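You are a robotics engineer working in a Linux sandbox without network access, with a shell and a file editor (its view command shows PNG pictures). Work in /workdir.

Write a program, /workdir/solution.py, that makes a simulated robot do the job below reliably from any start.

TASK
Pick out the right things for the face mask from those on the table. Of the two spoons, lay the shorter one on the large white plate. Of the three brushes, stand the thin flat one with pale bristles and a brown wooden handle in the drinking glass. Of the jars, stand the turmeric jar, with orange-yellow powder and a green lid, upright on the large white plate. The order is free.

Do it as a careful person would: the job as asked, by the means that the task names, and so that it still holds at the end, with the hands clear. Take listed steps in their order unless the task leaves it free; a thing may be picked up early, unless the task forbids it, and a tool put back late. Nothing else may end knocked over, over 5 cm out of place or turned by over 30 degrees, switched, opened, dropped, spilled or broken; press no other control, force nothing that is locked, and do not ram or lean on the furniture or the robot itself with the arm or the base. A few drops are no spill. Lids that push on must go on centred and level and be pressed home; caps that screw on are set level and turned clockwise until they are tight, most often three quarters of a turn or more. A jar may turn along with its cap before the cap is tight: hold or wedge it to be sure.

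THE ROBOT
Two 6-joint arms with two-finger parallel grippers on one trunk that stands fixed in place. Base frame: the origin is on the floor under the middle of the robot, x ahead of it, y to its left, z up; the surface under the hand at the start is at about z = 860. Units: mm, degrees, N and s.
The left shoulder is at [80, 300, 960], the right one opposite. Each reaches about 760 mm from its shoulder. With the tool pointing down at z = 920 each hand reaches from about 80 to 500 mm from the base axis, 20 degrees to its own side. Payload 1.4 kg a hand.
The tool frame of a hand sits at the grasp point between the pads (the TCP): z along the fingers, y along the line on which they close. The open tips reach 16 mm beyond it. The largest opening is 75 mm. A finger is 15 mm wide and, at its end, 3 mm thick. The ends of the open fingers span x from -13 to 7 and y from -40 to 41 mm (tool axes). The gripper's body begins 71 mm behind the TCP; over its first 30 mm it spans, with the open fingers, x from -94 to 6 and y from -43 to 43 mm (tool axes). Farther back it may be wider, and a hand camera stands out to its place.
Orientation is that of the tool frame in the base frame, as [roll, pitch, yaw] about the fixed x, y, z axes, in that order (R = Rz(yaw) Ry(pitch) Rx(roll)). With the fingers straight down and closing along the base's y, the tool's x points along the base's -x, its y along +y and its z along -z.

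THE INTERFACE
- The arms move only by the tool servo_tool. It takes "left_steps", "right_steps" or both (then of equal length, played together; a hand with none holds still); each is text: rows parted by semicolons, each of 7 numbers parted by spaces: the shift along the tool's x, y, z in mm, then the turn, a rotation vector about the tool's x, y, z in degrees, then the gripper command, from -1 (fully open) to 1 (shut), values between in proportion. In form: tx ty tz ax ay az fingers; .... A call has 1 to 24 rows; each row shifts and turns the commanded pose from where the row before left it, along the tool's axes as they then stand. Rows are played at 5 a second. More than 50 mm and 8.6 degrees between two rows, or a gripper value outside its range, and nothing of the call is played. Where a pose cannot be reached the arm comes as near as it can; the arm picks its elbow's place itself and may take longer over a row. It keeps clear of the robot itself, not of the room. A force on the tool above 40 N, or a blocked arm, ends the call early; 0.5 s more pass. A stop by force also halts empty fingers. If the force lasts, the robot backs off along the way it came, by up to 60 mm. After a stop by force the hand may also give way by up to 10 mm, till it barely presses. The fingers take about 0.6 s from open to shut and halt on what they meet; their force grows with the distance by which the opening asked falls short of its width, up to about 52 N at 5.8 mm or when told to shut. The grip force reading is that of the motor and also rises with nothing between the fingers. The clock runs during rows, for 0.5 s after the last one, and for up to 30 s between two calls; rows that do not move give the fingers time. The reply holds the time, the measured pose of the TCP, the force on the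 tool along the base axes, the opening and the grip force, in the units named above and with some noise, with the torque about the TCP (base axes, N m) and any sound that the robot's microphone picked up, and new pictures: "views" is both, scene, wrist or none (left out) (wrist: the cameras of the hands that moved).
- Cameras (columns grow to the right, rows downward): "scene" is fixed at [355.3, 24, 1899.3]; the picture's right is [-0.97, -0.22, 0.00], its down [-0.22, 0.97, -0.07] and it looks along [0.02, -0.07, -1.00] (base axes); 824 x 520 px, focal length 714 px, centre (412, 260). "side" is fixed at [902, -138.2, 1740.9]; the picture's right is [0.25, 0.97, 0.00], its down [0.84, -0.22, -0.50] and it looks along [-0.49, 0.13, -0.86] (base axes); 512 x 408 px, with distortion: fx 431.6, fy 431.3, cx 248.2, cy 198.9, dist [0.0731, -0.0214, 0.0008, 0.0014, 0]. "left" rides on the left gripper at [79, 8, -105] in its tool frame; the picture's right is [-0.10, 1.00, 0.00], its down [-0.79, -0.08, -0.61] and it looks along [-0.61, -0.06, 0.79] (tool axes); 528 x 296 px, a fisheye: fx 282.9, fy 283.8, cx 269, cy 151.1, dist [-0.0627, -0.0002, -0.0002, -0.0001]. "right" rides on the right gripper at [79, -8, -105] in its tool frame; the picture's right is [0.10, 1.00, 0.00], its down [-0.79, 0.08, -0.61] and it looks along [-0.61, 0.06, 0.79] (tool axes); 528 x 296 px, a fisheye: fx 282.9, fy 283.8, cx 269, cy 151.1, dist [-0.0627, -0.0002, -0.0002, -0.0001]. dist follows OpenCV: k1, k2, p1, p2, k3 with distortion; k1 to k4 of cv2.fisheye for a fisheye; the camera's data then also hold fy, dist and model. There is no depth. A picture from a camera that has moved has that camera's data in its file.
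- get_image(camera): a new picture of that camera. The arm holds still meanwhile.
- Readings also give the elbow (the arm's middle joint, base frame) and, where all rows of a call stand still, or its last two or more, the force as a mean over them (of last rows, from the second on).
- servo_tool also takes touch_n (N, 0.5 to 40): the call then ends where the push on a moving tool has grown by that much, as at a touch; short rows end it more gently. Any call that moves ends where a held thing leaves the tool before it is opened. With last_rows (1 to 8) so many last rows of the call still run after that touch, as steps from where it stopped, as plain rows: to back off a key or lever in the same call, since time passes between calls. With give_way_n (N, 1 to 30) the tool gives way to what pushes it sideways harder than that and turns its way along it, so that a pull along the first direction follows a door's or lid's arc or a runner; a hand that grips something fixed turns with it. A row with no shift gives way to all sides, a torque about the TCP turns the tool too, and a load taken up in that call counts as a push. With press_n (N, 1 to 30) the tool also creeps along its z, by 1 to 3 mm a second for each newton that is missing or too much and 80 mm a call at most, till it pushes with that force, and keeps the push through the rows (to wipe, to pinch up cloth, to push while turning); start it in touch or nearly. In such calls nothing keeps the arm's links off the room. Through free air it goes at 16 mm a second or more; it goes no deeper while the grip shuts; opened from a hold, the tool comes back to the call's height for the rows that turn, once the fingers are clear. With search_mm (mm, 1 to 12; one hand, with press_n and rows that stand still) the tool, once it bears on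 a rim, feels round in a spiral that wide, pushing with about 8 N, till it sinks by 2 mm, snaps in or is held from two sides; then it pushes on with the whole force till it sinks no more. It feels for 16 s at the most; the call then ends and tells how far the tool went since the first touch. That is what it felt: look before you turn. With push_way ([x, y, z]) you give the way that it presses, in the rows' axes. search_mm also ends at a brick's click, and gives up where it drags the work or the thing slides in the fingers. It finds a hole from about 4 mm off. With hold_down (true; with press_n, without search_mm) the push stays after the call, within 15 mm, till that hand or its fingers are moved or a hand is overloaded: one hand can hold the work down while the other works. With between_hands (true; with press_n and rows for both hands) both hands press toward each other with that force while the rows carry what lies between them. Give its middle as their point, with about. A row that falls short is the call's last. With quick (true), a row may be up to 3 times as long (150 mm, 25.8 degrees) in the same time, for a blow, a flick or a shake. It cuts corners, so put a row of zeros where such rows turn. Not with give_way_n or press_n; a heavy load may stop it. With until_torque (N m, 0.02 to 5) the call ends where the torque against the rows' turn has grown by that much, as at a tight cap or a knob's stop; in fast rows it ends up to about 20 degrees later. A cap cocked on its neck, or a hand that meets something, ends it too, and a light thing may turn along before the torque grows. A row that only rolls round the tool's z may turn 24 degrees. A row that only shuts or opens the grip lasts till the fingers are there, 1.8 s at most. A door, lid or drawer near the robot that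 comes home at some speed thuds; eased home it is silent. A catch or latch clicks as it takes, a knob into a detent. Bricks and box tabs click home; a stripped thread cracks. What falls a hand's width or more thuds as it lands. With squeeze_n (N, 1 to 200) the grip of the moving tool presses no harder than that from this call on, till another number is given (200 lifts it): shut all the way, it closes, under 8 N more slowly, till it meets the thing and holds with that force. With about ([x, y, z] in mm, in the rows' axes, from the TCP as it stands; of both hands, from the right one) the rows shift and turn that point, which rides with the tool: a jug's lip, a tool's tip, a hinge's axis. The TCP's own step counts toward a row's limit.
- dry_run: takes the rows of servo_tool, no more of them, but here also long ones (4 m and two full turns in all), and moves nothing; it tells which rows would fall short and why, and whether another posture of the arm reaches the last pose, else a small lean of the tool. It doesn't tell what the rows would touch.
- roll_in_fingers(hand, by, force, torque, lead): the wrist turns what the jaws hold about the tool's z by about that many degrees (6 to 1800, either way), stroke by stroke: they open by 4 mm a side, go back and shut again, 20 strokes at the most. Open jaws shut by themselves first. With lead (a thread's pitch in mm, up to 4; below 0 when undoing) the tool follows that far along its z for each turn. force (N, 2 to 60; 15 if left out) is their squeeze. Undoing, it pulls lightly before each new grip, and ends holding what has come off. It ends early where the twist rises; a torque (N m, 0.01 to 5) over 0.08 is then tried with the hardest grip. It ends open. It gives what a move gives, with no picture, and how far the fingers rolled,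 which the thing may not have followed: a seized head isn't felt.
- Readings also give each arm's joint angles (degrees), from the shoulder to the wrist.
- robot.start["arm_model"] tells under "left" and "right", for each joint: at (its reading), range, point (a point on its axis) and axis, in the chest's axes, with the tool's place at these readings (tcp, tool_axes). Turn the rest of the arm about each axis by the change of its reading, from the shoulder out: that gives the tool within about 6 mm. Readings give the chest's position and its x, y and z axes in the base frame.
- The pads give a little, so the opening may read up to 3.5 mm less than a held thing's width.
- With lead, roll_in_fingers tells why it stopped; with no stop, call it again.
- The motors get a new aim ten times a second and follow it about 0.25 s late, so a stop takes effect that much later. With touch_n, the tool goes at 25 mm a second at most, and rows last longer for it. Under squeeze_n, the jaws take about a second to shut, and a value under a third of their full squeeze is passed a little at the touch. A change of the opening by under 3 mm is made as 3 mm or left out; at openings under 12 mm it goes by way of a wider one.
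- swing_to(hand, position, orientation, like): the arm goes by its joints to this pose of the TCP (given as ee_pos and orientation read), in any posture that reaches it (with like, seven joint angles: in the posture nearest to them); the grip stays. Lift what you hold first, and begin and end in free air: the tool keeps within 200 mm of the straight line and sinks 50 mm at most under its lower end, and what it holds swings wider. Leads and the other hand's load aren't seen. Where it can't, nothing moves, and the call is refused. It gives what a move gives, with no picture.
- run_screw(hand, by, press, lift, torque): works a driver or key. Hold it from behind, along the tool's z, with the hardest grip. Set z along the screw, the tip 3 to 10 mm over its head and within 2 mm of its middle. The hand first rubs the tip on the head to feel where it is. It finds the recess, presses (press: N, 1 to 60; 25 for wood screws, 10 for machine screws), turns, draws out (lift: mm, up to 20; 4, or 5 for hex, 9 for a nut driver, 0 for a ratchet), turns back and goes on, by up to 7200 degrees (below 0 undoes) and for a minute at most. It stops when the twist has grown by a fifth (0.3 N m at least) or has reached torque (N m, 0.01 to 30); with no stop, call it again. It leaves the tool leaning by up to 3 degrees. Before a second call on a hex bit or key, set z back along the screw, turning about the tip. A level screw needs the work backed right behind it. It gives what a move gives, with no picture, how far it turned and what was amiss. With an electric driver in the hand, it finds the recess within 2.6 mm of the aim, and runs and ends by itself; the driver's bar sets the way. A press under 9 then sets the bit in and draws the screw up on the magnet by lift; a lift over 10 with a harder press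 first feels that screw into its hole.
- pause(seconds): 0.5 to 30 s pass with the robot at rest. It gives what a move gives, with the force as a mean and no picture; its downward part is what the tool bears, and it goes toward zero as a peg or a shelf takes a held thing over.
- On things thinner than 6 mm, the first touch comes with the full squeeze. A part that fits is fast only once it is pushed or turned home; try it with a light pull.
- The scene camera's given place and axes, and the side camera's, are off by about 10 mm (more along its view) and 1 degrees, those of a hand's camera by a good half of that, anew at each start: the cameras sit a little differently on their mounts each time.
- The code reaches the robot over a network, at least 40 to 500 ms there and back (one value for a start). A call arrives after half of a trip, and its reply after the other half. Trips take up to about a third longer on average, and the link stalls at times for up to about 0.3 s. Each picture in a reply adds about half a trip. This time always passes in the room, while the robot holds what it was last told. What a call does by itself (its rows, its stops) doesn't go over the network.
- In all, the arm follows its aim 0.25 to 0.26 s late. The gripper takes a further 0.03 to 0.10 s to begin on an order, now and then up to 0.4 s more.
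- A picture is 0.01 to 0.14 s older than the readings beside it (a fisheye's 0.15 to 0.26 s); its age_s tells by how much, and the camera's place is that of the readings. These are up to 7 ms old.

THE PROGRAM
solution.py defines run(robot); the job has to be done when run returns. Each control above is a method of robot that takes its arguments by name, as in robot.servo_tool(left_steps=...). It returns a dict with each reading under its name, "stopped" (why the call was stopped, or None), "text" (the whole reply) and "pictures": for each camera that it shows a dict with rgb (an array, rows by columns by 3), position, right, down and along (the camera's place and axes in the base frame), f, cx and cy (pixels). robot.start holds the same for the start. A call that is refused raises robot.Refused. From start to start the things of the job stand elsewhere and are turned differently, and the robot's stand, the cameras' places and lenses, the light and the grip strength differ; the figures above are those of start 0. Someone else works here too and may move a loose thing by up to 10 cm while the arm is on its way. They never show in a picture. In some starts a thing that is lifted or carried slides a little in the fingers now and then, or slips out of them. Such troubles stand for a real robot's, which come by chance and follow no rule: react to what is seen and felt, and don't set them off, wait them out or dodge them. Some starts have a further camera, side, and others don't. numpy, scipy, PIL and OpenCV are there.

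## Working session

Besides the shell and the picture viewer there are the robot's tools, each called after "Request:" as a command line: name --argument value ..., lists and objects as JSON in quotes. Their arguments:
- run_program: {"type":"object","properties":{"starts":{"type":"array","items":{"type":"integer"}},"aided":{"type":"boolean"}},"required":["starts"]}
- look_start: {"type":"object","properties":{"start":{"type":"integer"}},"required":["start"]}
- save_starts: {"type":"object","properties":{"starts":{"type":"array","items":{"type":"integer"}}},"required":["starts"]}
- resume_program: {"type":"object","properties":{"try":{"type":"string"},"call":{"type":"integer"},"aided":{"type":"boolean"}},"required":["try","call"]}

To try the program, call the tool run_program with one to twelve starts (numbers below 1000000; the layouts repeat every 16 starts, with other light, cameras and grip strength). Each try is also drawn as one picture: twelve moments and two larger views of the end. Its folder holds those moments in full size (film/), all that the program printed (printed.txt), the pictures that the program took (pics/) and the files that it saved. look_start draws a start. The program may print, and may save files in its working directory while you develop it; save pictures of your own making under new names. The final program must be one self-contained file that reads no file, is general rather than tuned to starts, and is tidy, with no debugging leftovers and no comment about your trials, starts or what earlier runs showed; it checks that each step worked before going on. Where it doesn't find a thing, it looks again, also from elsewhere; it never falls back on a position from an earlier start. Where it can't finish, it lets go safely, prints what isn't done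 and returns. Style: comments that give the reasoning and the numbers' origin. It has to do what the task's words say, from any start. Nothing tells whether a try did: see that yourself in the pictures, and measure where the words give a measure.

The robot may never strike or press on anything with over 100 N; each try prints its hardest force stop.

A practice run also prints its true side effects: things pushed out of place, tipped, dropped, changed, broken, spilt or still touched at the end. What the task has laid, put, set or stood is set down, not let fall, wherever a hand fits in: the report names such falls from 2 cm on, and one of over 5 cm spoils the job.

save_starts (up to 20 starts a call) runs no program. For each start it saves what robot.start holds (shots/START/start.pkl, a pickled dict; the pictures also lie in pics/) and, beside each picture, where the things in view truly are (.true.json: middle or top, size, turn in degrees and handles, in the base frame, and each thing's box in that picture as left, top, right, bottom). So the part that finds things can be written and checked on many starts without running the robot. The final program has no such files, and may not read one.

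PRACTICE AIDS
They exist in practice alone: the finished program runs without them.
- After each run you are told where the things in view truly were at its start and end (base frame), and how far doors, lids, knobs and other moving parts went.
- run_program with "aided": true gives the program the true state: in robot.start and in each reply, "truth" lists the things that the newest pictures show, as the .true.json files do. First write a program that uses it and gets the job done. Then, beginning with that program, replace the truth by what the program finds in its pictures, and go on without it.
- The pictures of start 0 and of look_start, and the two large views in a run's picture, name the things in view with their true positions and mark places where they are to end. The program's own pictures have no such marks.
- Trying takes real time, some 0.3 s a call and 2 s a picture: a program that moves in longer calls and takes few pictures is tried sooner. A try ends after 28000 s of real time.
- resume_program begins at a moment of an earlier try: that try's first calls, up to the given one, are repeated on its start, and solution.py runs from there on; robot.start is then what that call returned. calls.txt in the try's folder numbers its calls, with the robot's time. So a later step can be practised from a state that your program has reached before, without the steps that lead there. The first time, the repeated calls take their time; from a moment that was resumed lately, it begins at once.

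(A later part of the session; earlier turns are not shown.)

View /workdir/dev/out/scene0.png

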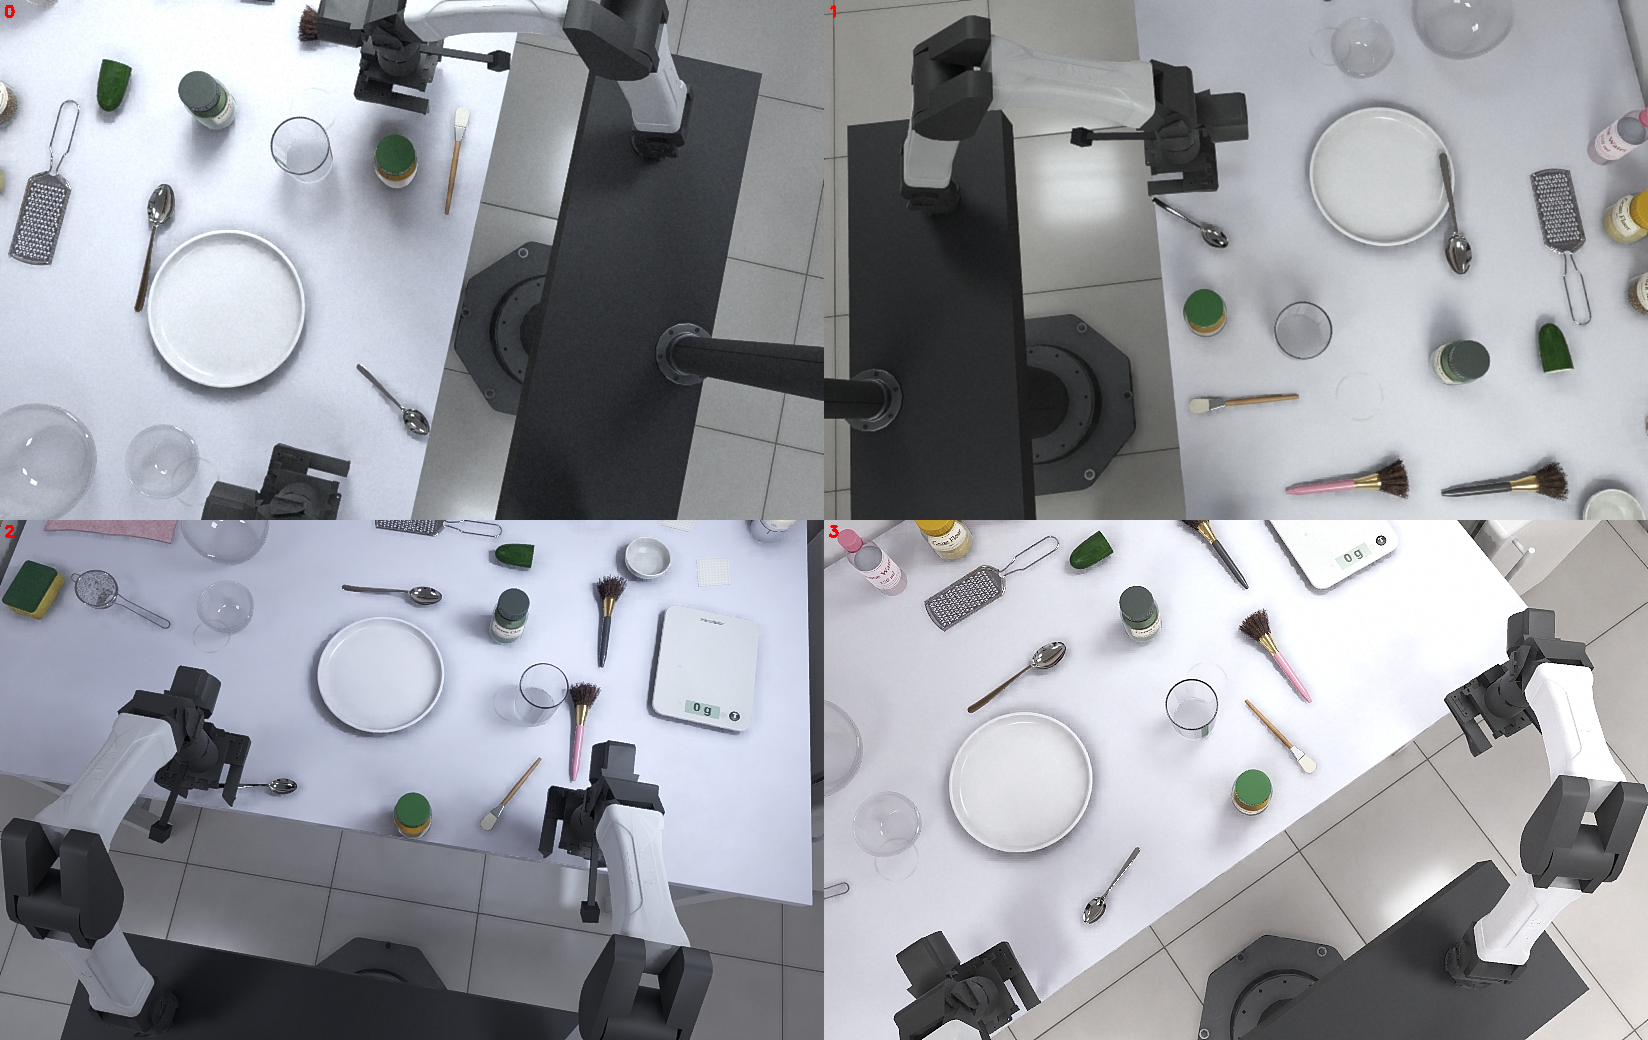

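View /workdir/dev/out/scene1.png

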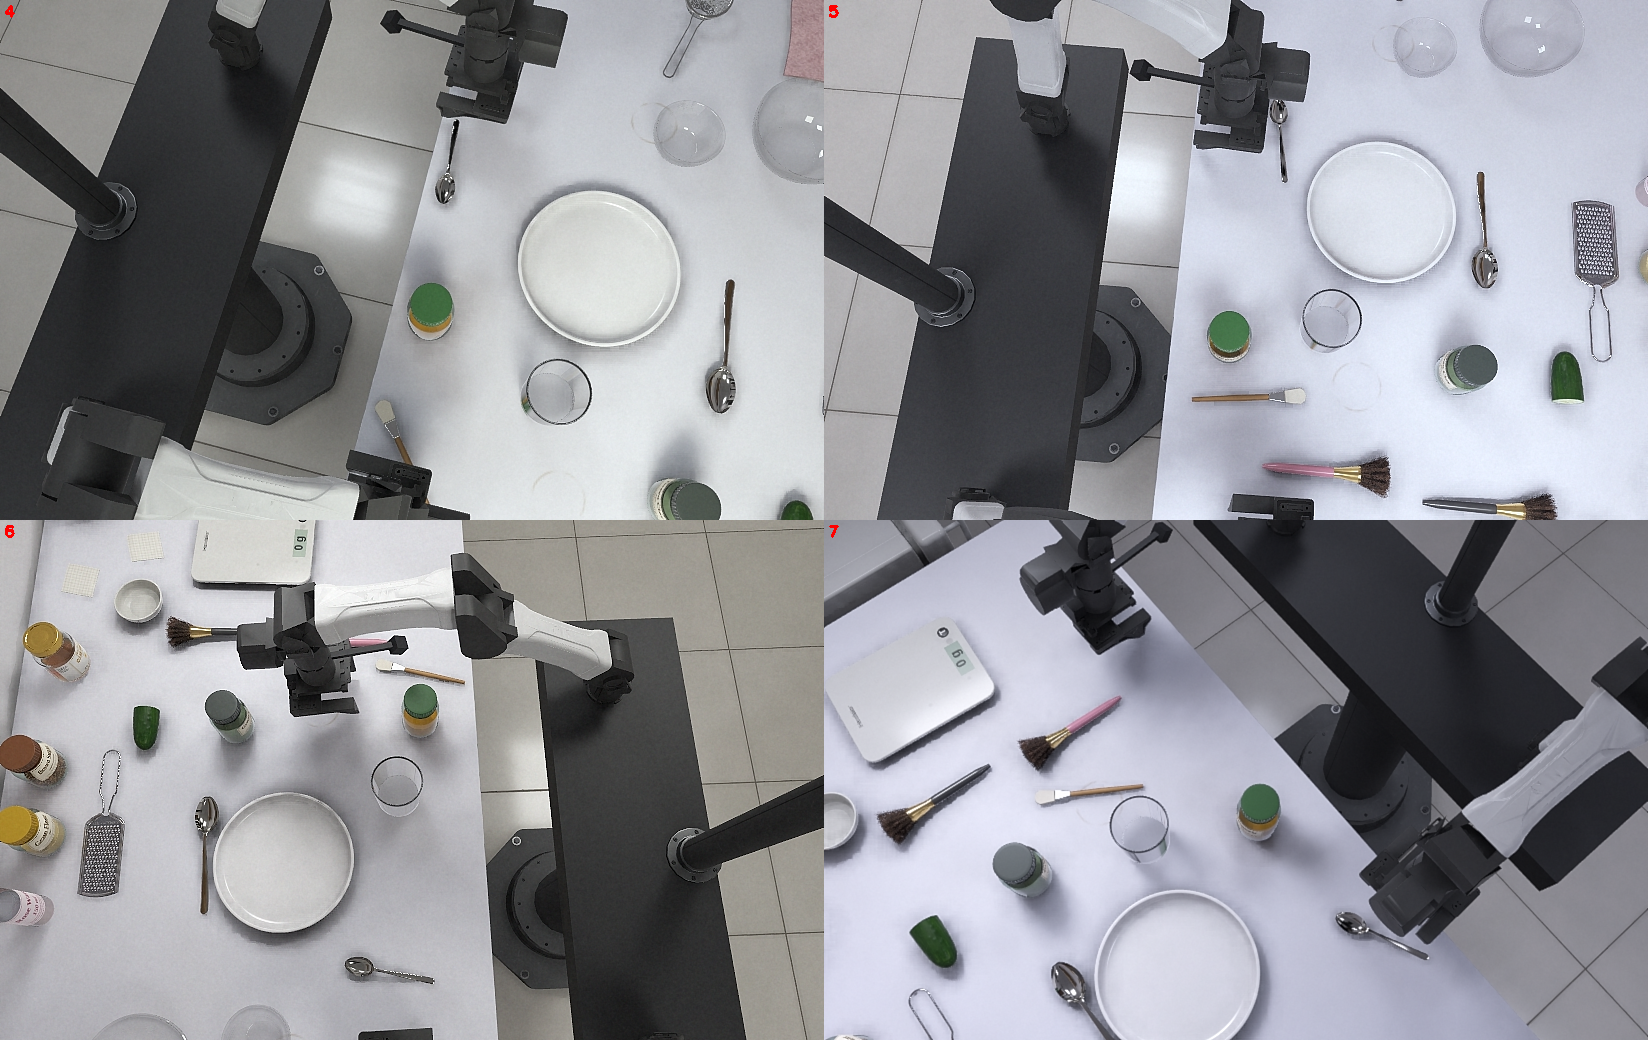

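View /workdir/dev/out/scene2.png

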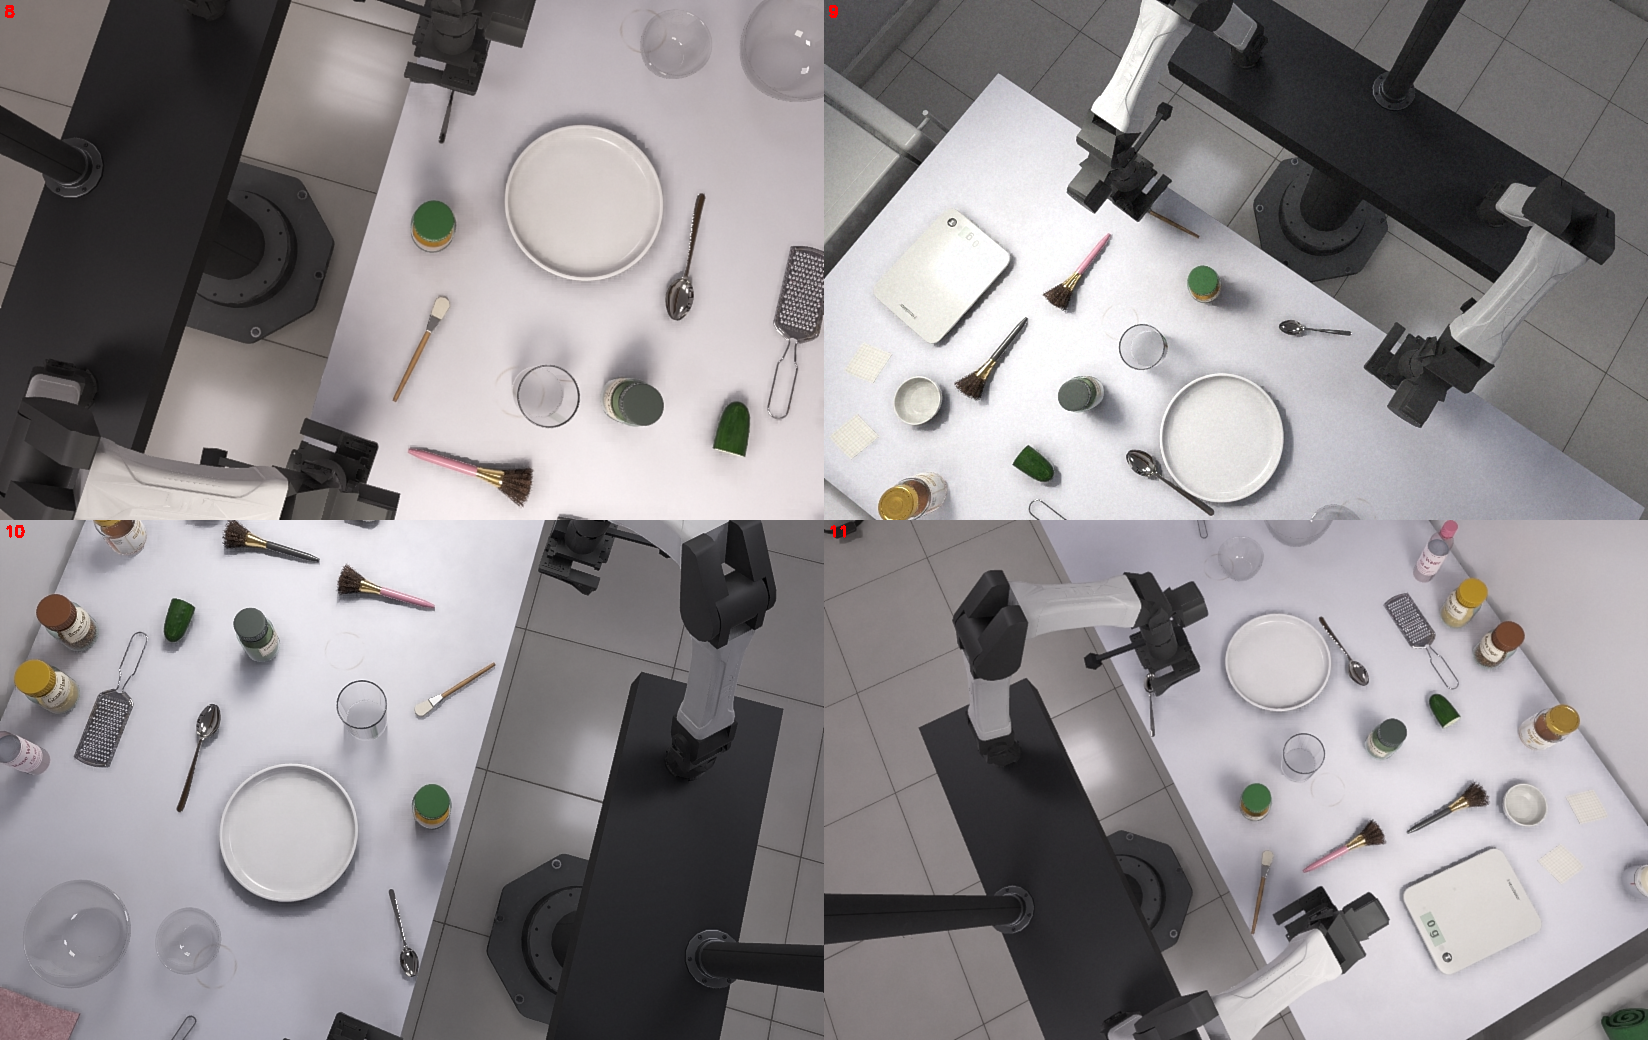

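View /workdir/dev/out/scene3.png

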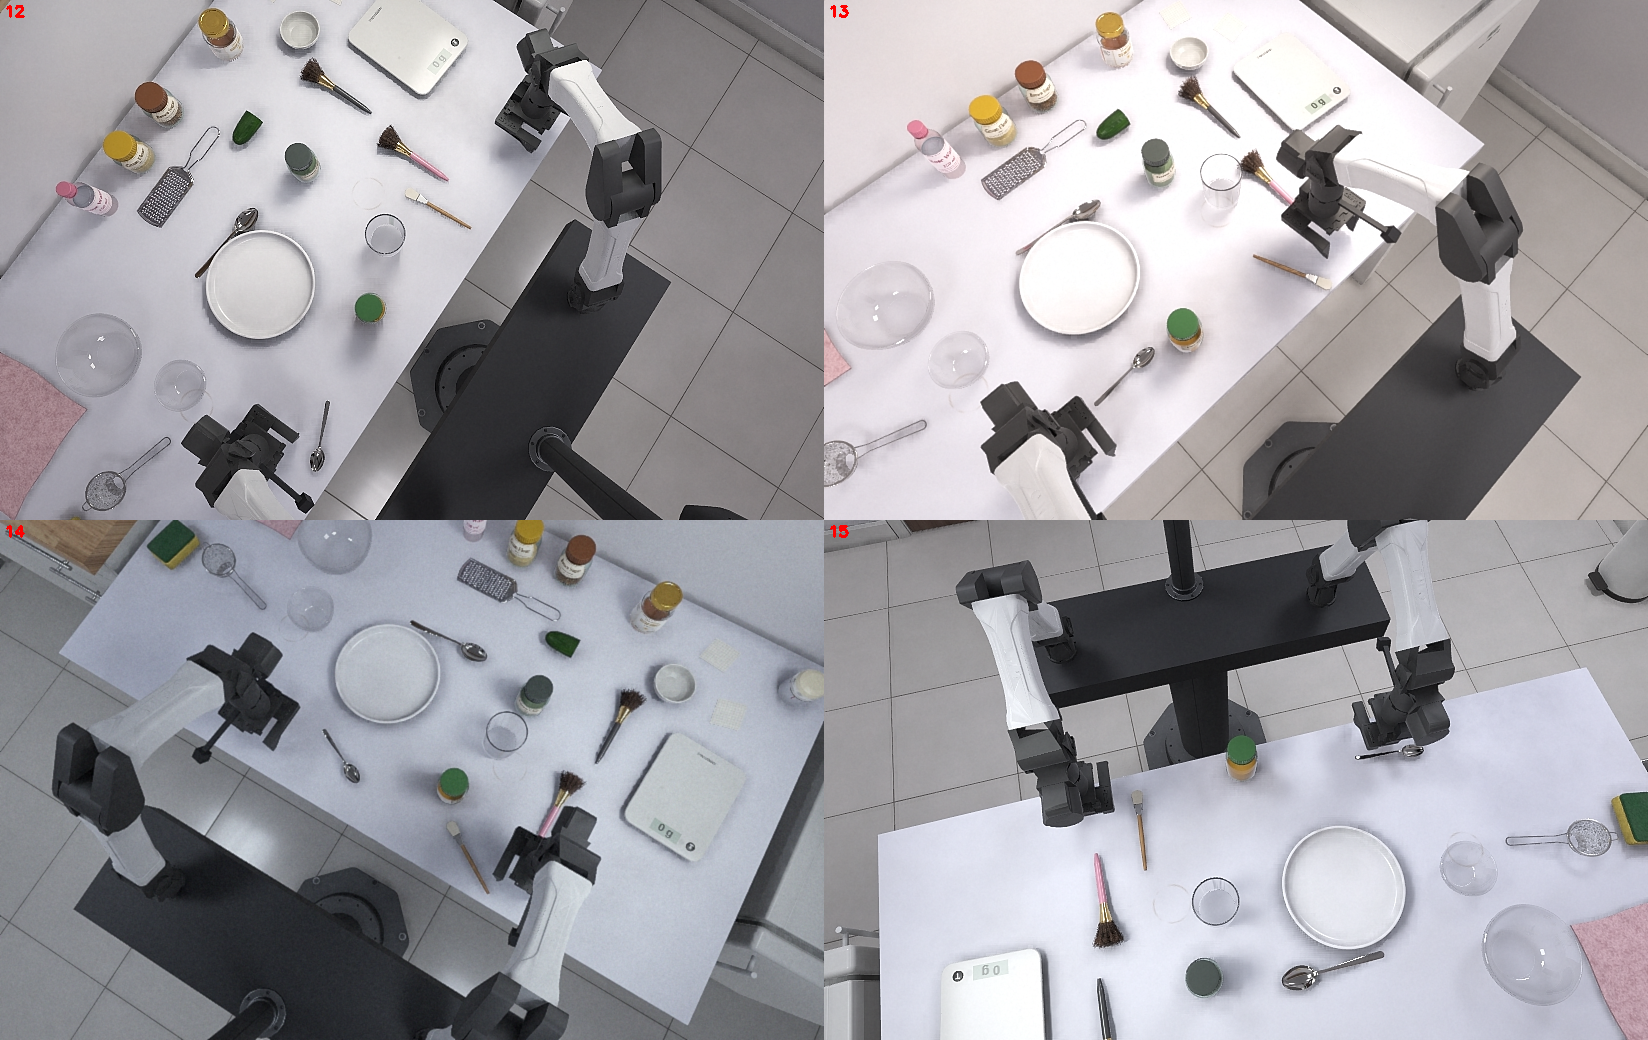

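```bash
cd /workdir; python3 -c "
import pickle, json, glob
import numpy as np
np.set_printoptions(suppress=True,precision=3)
for i in range(16):
    s=pickle.load(open(f'shots/{i}/start.pkl','rb'))
    th={}
    for f in glob.glob(f'shots/{i}/pics/*.true.json'):
        for t in json.load(open(f))['things']:
            if 'centre' in t: th[(t['name'],tuple(t['centre']))]=t
    print(i, list(s['pictures']), s['left_ee_pos'], s['right_ee_pos'], s['pictures']['scene']['position'], s['pictures']['scene']['f'])
    print('   ', '; '.join(f\"{k[0]} {[int(c) for c in k[1]]} y{t.get('yaw')} \" + (str([int(c) for c in t['size']]) if k[0] in ('mask brush','teaspoon','tumbler','turmeric jar','plate') else '') for k,t in sorted(th.items()) if k[0] in ('mask brush','teaspoon','tumbler','turmeric jar','plate','green clay jar','makeup brush','small glass bowl')))
print(set(k[0] for k in th))
"
```

```text
0 ['scene', 'right', 'left', 'side'] [397.1, 299.2, 886.0] [398.6, -300.8, 885.3] [ 355.3   24.  1899.3] 714.3
    green clay jar [700, -200, 906] y-90.0 ; makeup brush [520, -350, 876] y0.0 ; makeup brush [740, -380, 876] y0.0 ; mask brush [340, -202, 864] y-86.0 [161, 23, 8]; plate [611, 80, 871] y-56.0 [223, 223, 22]; small glass bowl [640, 300, 884] y-90.0 ; teaspoon [353, 154, 867] y149.0 [140, 29, 14]; tumbler [549, -157, 906] y27.0 [80, 78, 92]; turmeric jar [421, -173, 906] y81.0 [62, 62, 93]
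1 ['scene', 'right', 'left', 'side'] [397.7, 299.5, 886.2] [398.4, -303.1, 885.2] [ 473.9  -87.2 1911.1] 714.3
    makeup brush [620, -200, 876] y0.0 ; mask brush [491, -67, 864] y178.0 [161, 23, 8]; plate [743, 246, 871] y-103.0 [223, 223, 22]; small glass bowl [740, 450, 884] y-90.0 ; teaspoon [441, 211, 867] y-40.0 [140, 29, 14]; tumbler [581, 17, 906] y58.0 [80, 78, 92]; turmeric jar [450, 63, 906] y-117.0 [62, 62, 93]
2 ['scene', 'right', 'left', 'side'] [398.2, 299.5, 886.2] [396.7, -301.1, 885.4] [ 218.2  -73.7 1849.5] 597.1
    green clay jar [800, -150, 906] y-90.0 ; makeup brush [620, -300, 876] y0.0 ; mask brush [495, -198, 864] y150.0 [161, 23, 8]; plate [669, 58, 871] y134.0 [223, 223, 22]; small glass bowl [740, 350, 884] y-90.0 ; teaspoon [435, 230, 867] y-82.0 [140, 29, 14]; tumbler [658, -217, 906] y84.0 [80, 78, 92]; turmeric jar [419, -41, 906] y173.0 [62, 62, 93]
3 ['scene', 'right', 'left', 'side'] [397.3, 303.0, 887.7] [307.1, -556.2, 888.9] [ 334.5  -39.7 1995.2] 714.3
    makeup brush [620, -350, 876] y0.0 ; mask brush [517, -275, 864] y-172.0 [161, 23, 8]; plate [688, 103, 871] y5.0 [223, 223, 22]; small glass bowl [740, 300, 884] y-90.0 ; teaspoon [473, 76, 867] y111.0 [140, 29, 14]; tumbler [619, -178, 906] y-117.0 [80, 78, 92]; turmeric jar [463, -180, 906] y-169.0 [62, 62, 93]
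4 ['scene', 'right', 'left', 'side'] [396.6, 299.4, 886.6] [397.9, -299.9, 885.3] [ 479.7 -249.7 1833.2] 714.3
    green clay jar [800, -200, 906] y-90.0 ; makeup brush [620, -350, 876] y0.0 ; mask brush [458, -227, 864] y129.0 [161, 23, 8]; plate [654, 83, 871] y81.0 [223, 223, 22]; small glass bowl [740, 300, 884] y-90.0 ; teaspoon [418, 194, 867] y-86.0 [140, 29, 14]; tumbler [621, -109, 906] y6.0 [80, 78, 92]; turmeric jar [445, -41, 906] y-167.0 [62, 62, 93]
5 ['scene', 'right', 'left', 'side'] [306.7, 300.5, 884.4] [399.1, -298.5, 884.7] [ 383.2 -186.5 1862.2] 714.3
    green clay jar [700, -50, 906] y-90.0 ; makeup brush [520, -200, 876] y0.0 ; makeup brush [740, -230, 876] y0.0 ; mask brush [409, -109, 864] y6.0 [161, 23, 8]; plate [584, 181, 871] y87.0 [223, 223, 22]; small glass bowl [640, 450, 884] y-90.0 ; teaspoon [428, 289, 867] y99.0 [140, 29, 14]; tumbler [509, -3, 906] y-59.0 [80, 78, 92]; turmeric jar [374, -32, 906] y3.0 [62, 62, 93]
6 ['scene', 'right', 'left', 'side'] [396.5, 301.5, 884.6] [499.4, -299.2, 891.1] [ 413.   159.2 1879.6] 634.2
    green clay jar [700, -250, 906] y-90.0 ; makeup brush [520, -400, 876] y0.0 ; makeup brush [740, -430, 876] y0.0 ; mask brush [383, -338, 864] y-15.0 [161, 23, 8]; plate [612, -13, 871] y6.0 [223, 223, 22]; small glass bowl [640, 250, 884] y-90.0 ; teaspoon [449, 163, 867] y-13.0 [140, 29, 14]; tumbler [427, -116, 906] y-166.0 [80, 78, 92]; turmeric jar [386, -248, 906] y-7.0 [62, 62, 93]
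7 ['scene', 'right', 'left', 'side'] [306.5, 302.3, 885.5] [396.2, -302.1, 885.0] [ 653.9  290.7 1878.1] 714.3
    green clay jar [750, -50, 906] y-90.0 ; makeup brush [570, -200, 876] y0.0 ; makeup brush [790, -230, 876] y0.0 ; mask brush [612, -102, 864] y-32.0 [161, 23, 8]; plate [667, 189, 871] y-175.0 [223, 223, 22]; small glass bowl [690, 450, 884] y-90.0 ; teaspoon [416, 329, 867] y-63.0 [140, 29, 14]; tumbler [590, 10, 906] y-90.0 [80, 78, 92]; turmeric jar [444, 89, 906] y92.0 [62, 62, 93]
8 ['scene', 'right', 'left', 'side'] [396.7, 297.6, 886.1] [397.7, -299.1, 884.8] [ 516.7 -101.7 1883.2] 714.3
    green clay jar [800, -100, 906] y-90.0 ; makeup brush [620, -250, 876] y0.0 ; mask brush [511, -111, 864] y79.0 [161, 23, 8]; plate [676, 151, 871] y-9.0 [223, 223, 22]; small glass bowl [740, 400, 884] y-90.0 ; teaspoon [455, 251, 867] y93.0 [140, 29, 14]; tumbler [684, -123, 906] y75.0 [80, 78, 92]; turmeric jar [482, 54, 906] y152.0 [62, 62, 93]
9 ['scene', 'right', 'left', 'side'] [395.3, 297.5, 890.7] [397.6, -300.8, 885.3] [ 611.3   39.2 1902.8] 552.3
    green clay jar [800, -150, 906] y-90.0 ; makeup brush [620, -300, 876] y0.0 ; mask brush [449, -232, 864] y-83.0 [161, 23, 8]; plate [720, 99, 871] y-13.0 [223, 223, 22]; small glass bowl [740, 350, 884] y-90.0 ; teaspoon [462, 135, 867] y-61.0 [140, 29, 14]; tumbler [669, -104, 906] y-34.0 [80, 78, 92]; turmeric jar [514, -84, 906] y157.0 [62, 62, 93]
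10 ['scene', 'right', 'left', 'side'] [397.3, 300.2, 885.5] [289.5, -569.9, 885.8] [ 390.3   95.1 1992.6] 713.0
    makeup brush [620, -450, 876] y0.0 ; mask brush [459, -315, 864] y49.0 [161, 23, 8]; plate [651, -4, 871] y8.0 [223, 223, 22]; small glass bowl [740, 200, 884] y-90.0 ; teaspoon [432, 97, 867] y121.0 [140, 29, 14]; tumbler [588, -220, 906] y114.0 [80, 78, 92]; turmeric jar [440, -102, 906] y87.0 [62, 62, 93]
11 ['scene', 'right', 'left', 'side'] [396.8, 297.7, 886.1] [397.6, -298.6, 885.3] [ 334.7 -179.8 1860.8] 504.0
    green clay jar [750, -50, 906] y-90.0 ; makeup brush [570, -200, 876] y0.0 ; makeup brush [790, -230, 876] y0.0 ; mask brush [393, -193, 864] y50.0 [161, 23, 8]; plate [651, 207, 871] y98.0 [223, 223, 22]; small glass bowl [690, 450, 884] y-90.0 ; teaspoon [372, 249, 867] y66.0 [140, 29, 14]; tumbler [581, -8, 906] y-122.0 [80, 78, 92]; turmeric jar [462, -41, 906] y-60.0 [62, 62, 93]
12 ['scene', 'right', 'left', 'side'] [398.0, 299.9, 886.5] [320.1, -543.5, 888.1] [ 340.9  -39.6 1987.1] 539.1
    makeup brush [520, -350, 876] y0.0 ; mask brush [417, -284, 864] y4.0 [161, 23, 8]; plate [632, 53, 871] y-165.0 [223, 223, 22]; small glass bowl [640, 300, 884] y-90.0 ; teaspoon [355, 235, 867] y115.0 [140, 29, 14]; tumbler [471, -168, 906] y36.0 [80, 78, 92]; turmeric jar [416, -32, 906] y-153.0 [62, 62, 93]
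13 ['scene', 'right', 'left', 'side'] [397.7, 296.9, 884.3] [398.4, -298.7, 886.7] [ 234.9  132.2 1840.9] 538.6
    green clay jar [750, -150, 906] y-90.0 ; makeup brush [570, -300, 876] y0.0 ; makeup brush [790, -330, 876] y0.0 ; mask brush [419, -196, 864] y-156.0 [161, 23, 8]; plate [681, 105, 871] y6.0 [223, 223, 22]; small glass bowl [690, 350, 884] y-90.0 ; teaspoon [483, 163, 867] y-88.0 [140, 29, 14]; tumbler [632, -211, 906] y83.0 [80, 78, 92]; turmeric jar [463, 34, 906] y-82.0 [62, 62, 93]
14 ['scene', 'right', 'left', 'side'] [397.6, 300.0, 886.0] [399.8, -302.1, 885.5] [ 328.8 -137.9 1846. ] 475.5
    green clay jar [750, -150, 906] y-90.0 ; makeup brush [570, -300, 876] y0.0 ; makeup brush [790, -330, 876] y0.0 ; mask brush [406, -195, 864] y58.0 [161, 23, 8]; plate [655, 141, 871] y5.0 [223, 223, 22]; small glass bowl [690, 350, 884] y-90.0 ; teaspoon [454, 136, 867] y-117.0 [140, 29, 14]; tumbler [643, -137, 906] y-148.0 [80, 78, 92]; turmeric jar [507, -98, 906] y-5.0 [62, 62, 93]
15 ['scene', 'right', 'left', 'side'] [397.9, 300.7, 885.8] [396.7, -298.2, 884.8] [ 828.5 -104.7 1846.3] 530.9
    green clay jar [800, -150, 906] y-90.0 ; makeup brush [620, -300, 876] y0.0 ; mask brush [508, -208, 864] y175.0 [161, 23, 8]; plate [709, 130, 871] y40.0 [223, 223, 22]; small glass bowl [740, 350, 884] y-90.0 ; teaspoon [479, 308, 867] y82.0 [140, 29, 14]; tumbler [689, -102, 906] y147.0 [80, 78, 92]; turmeric jar [432, 11, 906] y-120.0 [62, 62, 93]
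{'mask brush', 'kitchen scale', 'tumbler', 'makeup brush', 'teaspoon', 'plate', 'tea strainer', 'turmeric jar', 'small glass bowl', 'lid', 'kitchen scale tare button', 'green clay jar'}
```

```bash
cd /workdir
cat > solution.py <<'E'
import numpy as np, pickle, time, os, sys
from scipy.spatial.transform import Rotation as Rot
LOG=[]
def R_of(o): return Rot.from_euler('xyz',o,degrees=True).as_matrix()
def rows(l): return '; '.join(' '.join(f'{v:.3f}' for v in r) for r in l)
def run(robot):
    print(os.getcwd(), sys.path, [a for a in dir(robot) if not a.startswith('_')])
    print(robot.start.keys())
    def call(name, **k):
        r=getattr(robot,name)(**k); LOG.append((name,k,r)); return r
    def show(tag,r,s='left'):
        print(tag, r['t'], r[s+'_ee_pos'], r[s+'_orientation'], r[s+'_ft_force'], r[s+'_opening'], r[s+'_gripper_force'], r[s+'_joint angles'], r['stopped'])
    show('start',robot.start)
    r=call('servo_tool',left_steps=rows([[0,0,-25,0,0,0,-1]]*4),right_steps=rows([[0,0,-25,0,0,0,-1]]*4),views='both'); print(r['text']); print(r.keys(), r['pictures'].keys())
    for i in range(3):
        r=call('servo_tool',left_steps=rows([[0,0,0,0,0,0,-1]]*2)); show('zero',r)
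    r=call('pause',seconds=1.0); show('pause',r); print(r['text'])
    for i in range(8):
        r=call('servo_tool',left_steps=rows([[0,0,2,0,0,0,-1]])); show('down2',r)
    for i in range(8):
        r=call('servo_tool',left_steps=rows([[0,0,-2,0,0,0,-1]])); show('up2',r)
    for i in range(6):
        r=call('servo_tool',left_steps=rows([[0,2,0,0,0,0,-1]])); show('y+2',r)
    for i in range(6):
        r=call('servo_tool',left_steps=rows([[0,-2,0,0,0,0,-1]])); show('y-2',r)
    for g in (-0.5,0,0.5,1):
        r=call('servo_tool',left_steps=rows([[0,0,0,0,0,0,g]]*3),right_steps=rows([[0,0,0,0,0,0,g]]*3),views='wrist'); show('grip',r)
    r=call('dry_run',left_steps=rows([[-300,0,0,0,0,0,1]])); print(r)
    for i in range(3):
        r=call('servo_tool',left_steps=rows([[0,0,12.5,0,0,0,0.5]]*2)); show('down25',r)
    for i in range(25):
        r=call('servo_tool',left_steps=rows([[0,0,2,0,0,0,0.5]])); show('down2',r)
        if r['stopped']: break
    r=call('get_image',camera='left'); print(r['text'], r.keys())
    r=call('get_image',camera='side')
    for i in range(3):
        r=call('servo_tool',left_steps=rows([[0,0,-10,0,0,0,0.5]])); show('up10',r)
    r=call('servo_tool',left_steps=rows([[0,0,-10,0,0,0,0.5]])); show('up10',r)
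    r=call('servo_tool',left_steps=rows([[0,0,4,0,0,0,0.5]]*12),touch_n=5); show('touch',r); print(r['text'])
    r=call('servo_tool',left_steps=rows([[0,0,0,0,0,0,0.5]]*2)); show('zero',r)
    r=call('servo_tool',left_steps=rows([[0,0,-20,0,0,0,0.5]]*2)); show('up40',r)
    print(r.get('truth'))
    pickle.dump(LOG,open('log.pkl','wb'))
E
```

```text
(no output)
```

Request:
run_program --starts '[0]' --aided true

```text
start 0: the program ran to its end; ended at 81 s after 75 calls; force stops 0; side effects: none; picture: runs/002_start0/film.png
truly, at the start (base frame, mm): mask brush middle [340.0, -202.0, 864.0], turned -86.0 degrees; tumbler middle [549.0, -157.0, 906.0], turned 27.0 degrees; turmeric jar middle [421.0, -173.0, 906.0], turned 81.0 degrees; plate middle [611.0, 80.0, 871.0], turned -56.0 degrees; teaspoon middle [353.0, 154.0, 867.0], turned 149.0 degrees; lid middle [421.0, -173.0, 949.0], turned 81.0 degrees; makeup brush middle [520.0, -350.0, 876.0], turned 0.0 degrees; small glass bowl middle [640.0, 300.0, 884.0], turned -90.0 degrees; green clay jar middle [700.0, -200.0, 906.0], turned -90.0 degrees; lid middle [700.0, -200.0, 949.0], turned -90.0 degrees; tea strainer middle [630.0, 500.0, 884.0], turned 75.0 degrees; kitchen scale tare button middle [590.0, -609.0, 879.0], slid to -0.0 (shut 0.0, open 2.0); makeup brush middle [740.0, -380.0, 876.0], turned 0.0 degrees; kitchen scale middle [680.0, -560.0, 869.0], turned -94.0 degrees; large glass bowl middle [800.0, 335.0, 895.0], turned -90.0 degrees; sponge middle [630.0, 670.0, 876.0]
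truly, at the end (base frame, mm): mask brush middle [340.0, -202.0, 864.0], turned -86.0 degrees; tumbler middle [549.0, -157.0, 906.0], turned 27.0 degrees; turmeric jar middle [421.0, -173.0, 906.0], turned 81.0 degrees; plate middle [611.0, 80.0, 871.0], turned -56.0 degrees; teaspoon middle [353.0, 154.0, 867.0], turned 149.0 degrees; lid middle [421.0, -173.0, 949.0], turned 81.0 degrees; makeup brush middle [520.0, -350.0, 876.0], turned 0.0 degrees; small glass bowl middle [640.0, 300.0, 884.0], turned -90.0 degrees; lid middle [700.0, -200.0, 949.0], turned -90.0 degrees; green clay jar middle [700.0, -200.0, 906.0], turned -90.0 degrees; tea strainer middle [630.0, 500.0, 884.0], turned 75.0 degrees; kitchen scale tare button middle [590.0, -609.0, 879.0], slid to -0.0 (shut 0.0, open 2.0); makeup brush middle [740.0, -380.0, 876.0], turned 0.0 degrees; kitchen scale middle [680.0, -560.0, 869.0], turned -94.0 degrees; large glass bowl middle [800.0, 335.0, 895.0], turned -90.0 degrees; sponge middle [630.0, 670.0, 876.0]
truly, parts that move: kitchen scale tare button slides from 0 (shut) to 2 (open) mm: -0 at the start, -0 to -0 on the way, -0 at the end
0.9, 179.3] [-1.6, -0.1, -2.5] 19.1 0.0 [0.3, 25.9, 0.0, 88.7, 66.3, 90.3, -0.4] None
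[{'name': 'mask brush', 'centre': [340.0, -202.0, 864.0], 'size': [161.0, 23.0, 8.0], 'yaw': -86.0, 'tilt': 0, 'foot_top_z': [859.0, 869.0]}, {'name': 'tumbler', 'centre': [549.0, -157.0, 906.0], 'size': [80.0, 78.0, 92.0], 'yaw': 27.0, 'tilt': 0, 'foot_top_z': [860.0, 952.0]}, {'name': 'turmeric jar', 'centre': [421.0, -173.0, 906.0], 'size': [62.0, 62.0, 93.0], 'yaw': 81.0, 'tilt': 0, 'foot_top_z': [860.0, 953.0]}, {'name': 'plate', 'centre': [611.0, 80.0, 871.0], 'size': [223.0, 223.0, 22.0], 'yaw': -56.0, 'tilt': 0, 'foot_top_z': [860.0, 882.0]}, {'name': 'teaspoon', 'centre': [353.0, 154.0, 867.0], 'size': [140.0, 29.0, 14.0], 'yaw': 149.0, 'tilt': 0, 'foot_top_z': [860.0, 874.0], 'handles': [[370.0, 144.0, 867.0]]}, {'name': 'lid', 'centre': [421.0, -173.0, 949.0], 'size': [53.0, 52.0, 15.0], 'yaw': 81.0, 'tilt': 0, 'foot_top_z': [941.0, 956.0]}, {'name': 'makeup brush', 'centre': [520.0, -350.0, 876.0], 'size': [173.0, 31.0, 31.0], 'yaw': 0.0, 'tilt': 0, 'foot_top_z': [860.0, 891.0]}, {'name': 'small glass bowl', 'centre': [640.0, 300.0, 884.0], 'size': [100.0, 98.0, 49.0], 'yaw': -90.0, 'tilt': 0, 'foot_top_z': [860.0, 909.0]}, {'name': 'lid', 'centre': [700.0, -200.0, 949.0], 'size': [53.0, 52.0, 15.0], 'yaw': -90.0, 'tilt': 0, 'foot_top_z': [941.0, 956.0]}, {'name': 'green clay jar', 'centre': [700.0, -200.0, 906.0], 'size': [62.0, 62.0, 93.0], 'yaw': -90.0, 'tilt': 0, 'foot_top_z': [860.0, 953.0]}, {'name': 'tea strainer', 'centre': [630.0, 500.0, 884.0], 'size': [184.0, 65.0, 47.0], 'yaw': 75.0, 'tilt': 0, 'foot_top_z': [860.0, 907.0], 'handles': [[620.0, 461.0, 874.0]]}, {'name': 'kitchen scale tare button', 'centre': [590.0, -609.0, 879.0], 'handles': [[590.0, -609.0, 881.0]], 'moves': 'slides', 'axis': [0.0, 0.0, -1.0], 'now': -0.0, 'shut_open': [0.0, 2.0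]}, {'name': 'makeup brush', 'centre': [740.0, -380.0, 876.0], 'size': [173.0, 31.0, 31.0], 'yaw': 0.0, 'tilt': 0, 'foot_top_z': [860.0, 891.0]}, {'name': 'kitchen scale', 'centre': [680.0, -560.0, 869.0], 'size': [170.0, 220.0, 18.0], 'yaw': -94.0, 'tilt': 0, 'foot_top_z': [860.0, 878.0]}, {'name': 'large glass bowl', 'centre': [800.0, 335.0, 895.0], 'size': [160.0, 158.0, 69.0], 'yaw': -90.0, 'tilt': 0, 'foot_top_z': [860.0, 929.0]}, {'name': 'sponge', 'centre': [630.0, 670.0, 876.0], 'corners': [[679.0, 692.0, 863.0], [591.0, 707.0, 863.0], [581.0, 648.0, 877.0], [669.0, 633.0, 889.0]], 'top_z': 892.0}]
```

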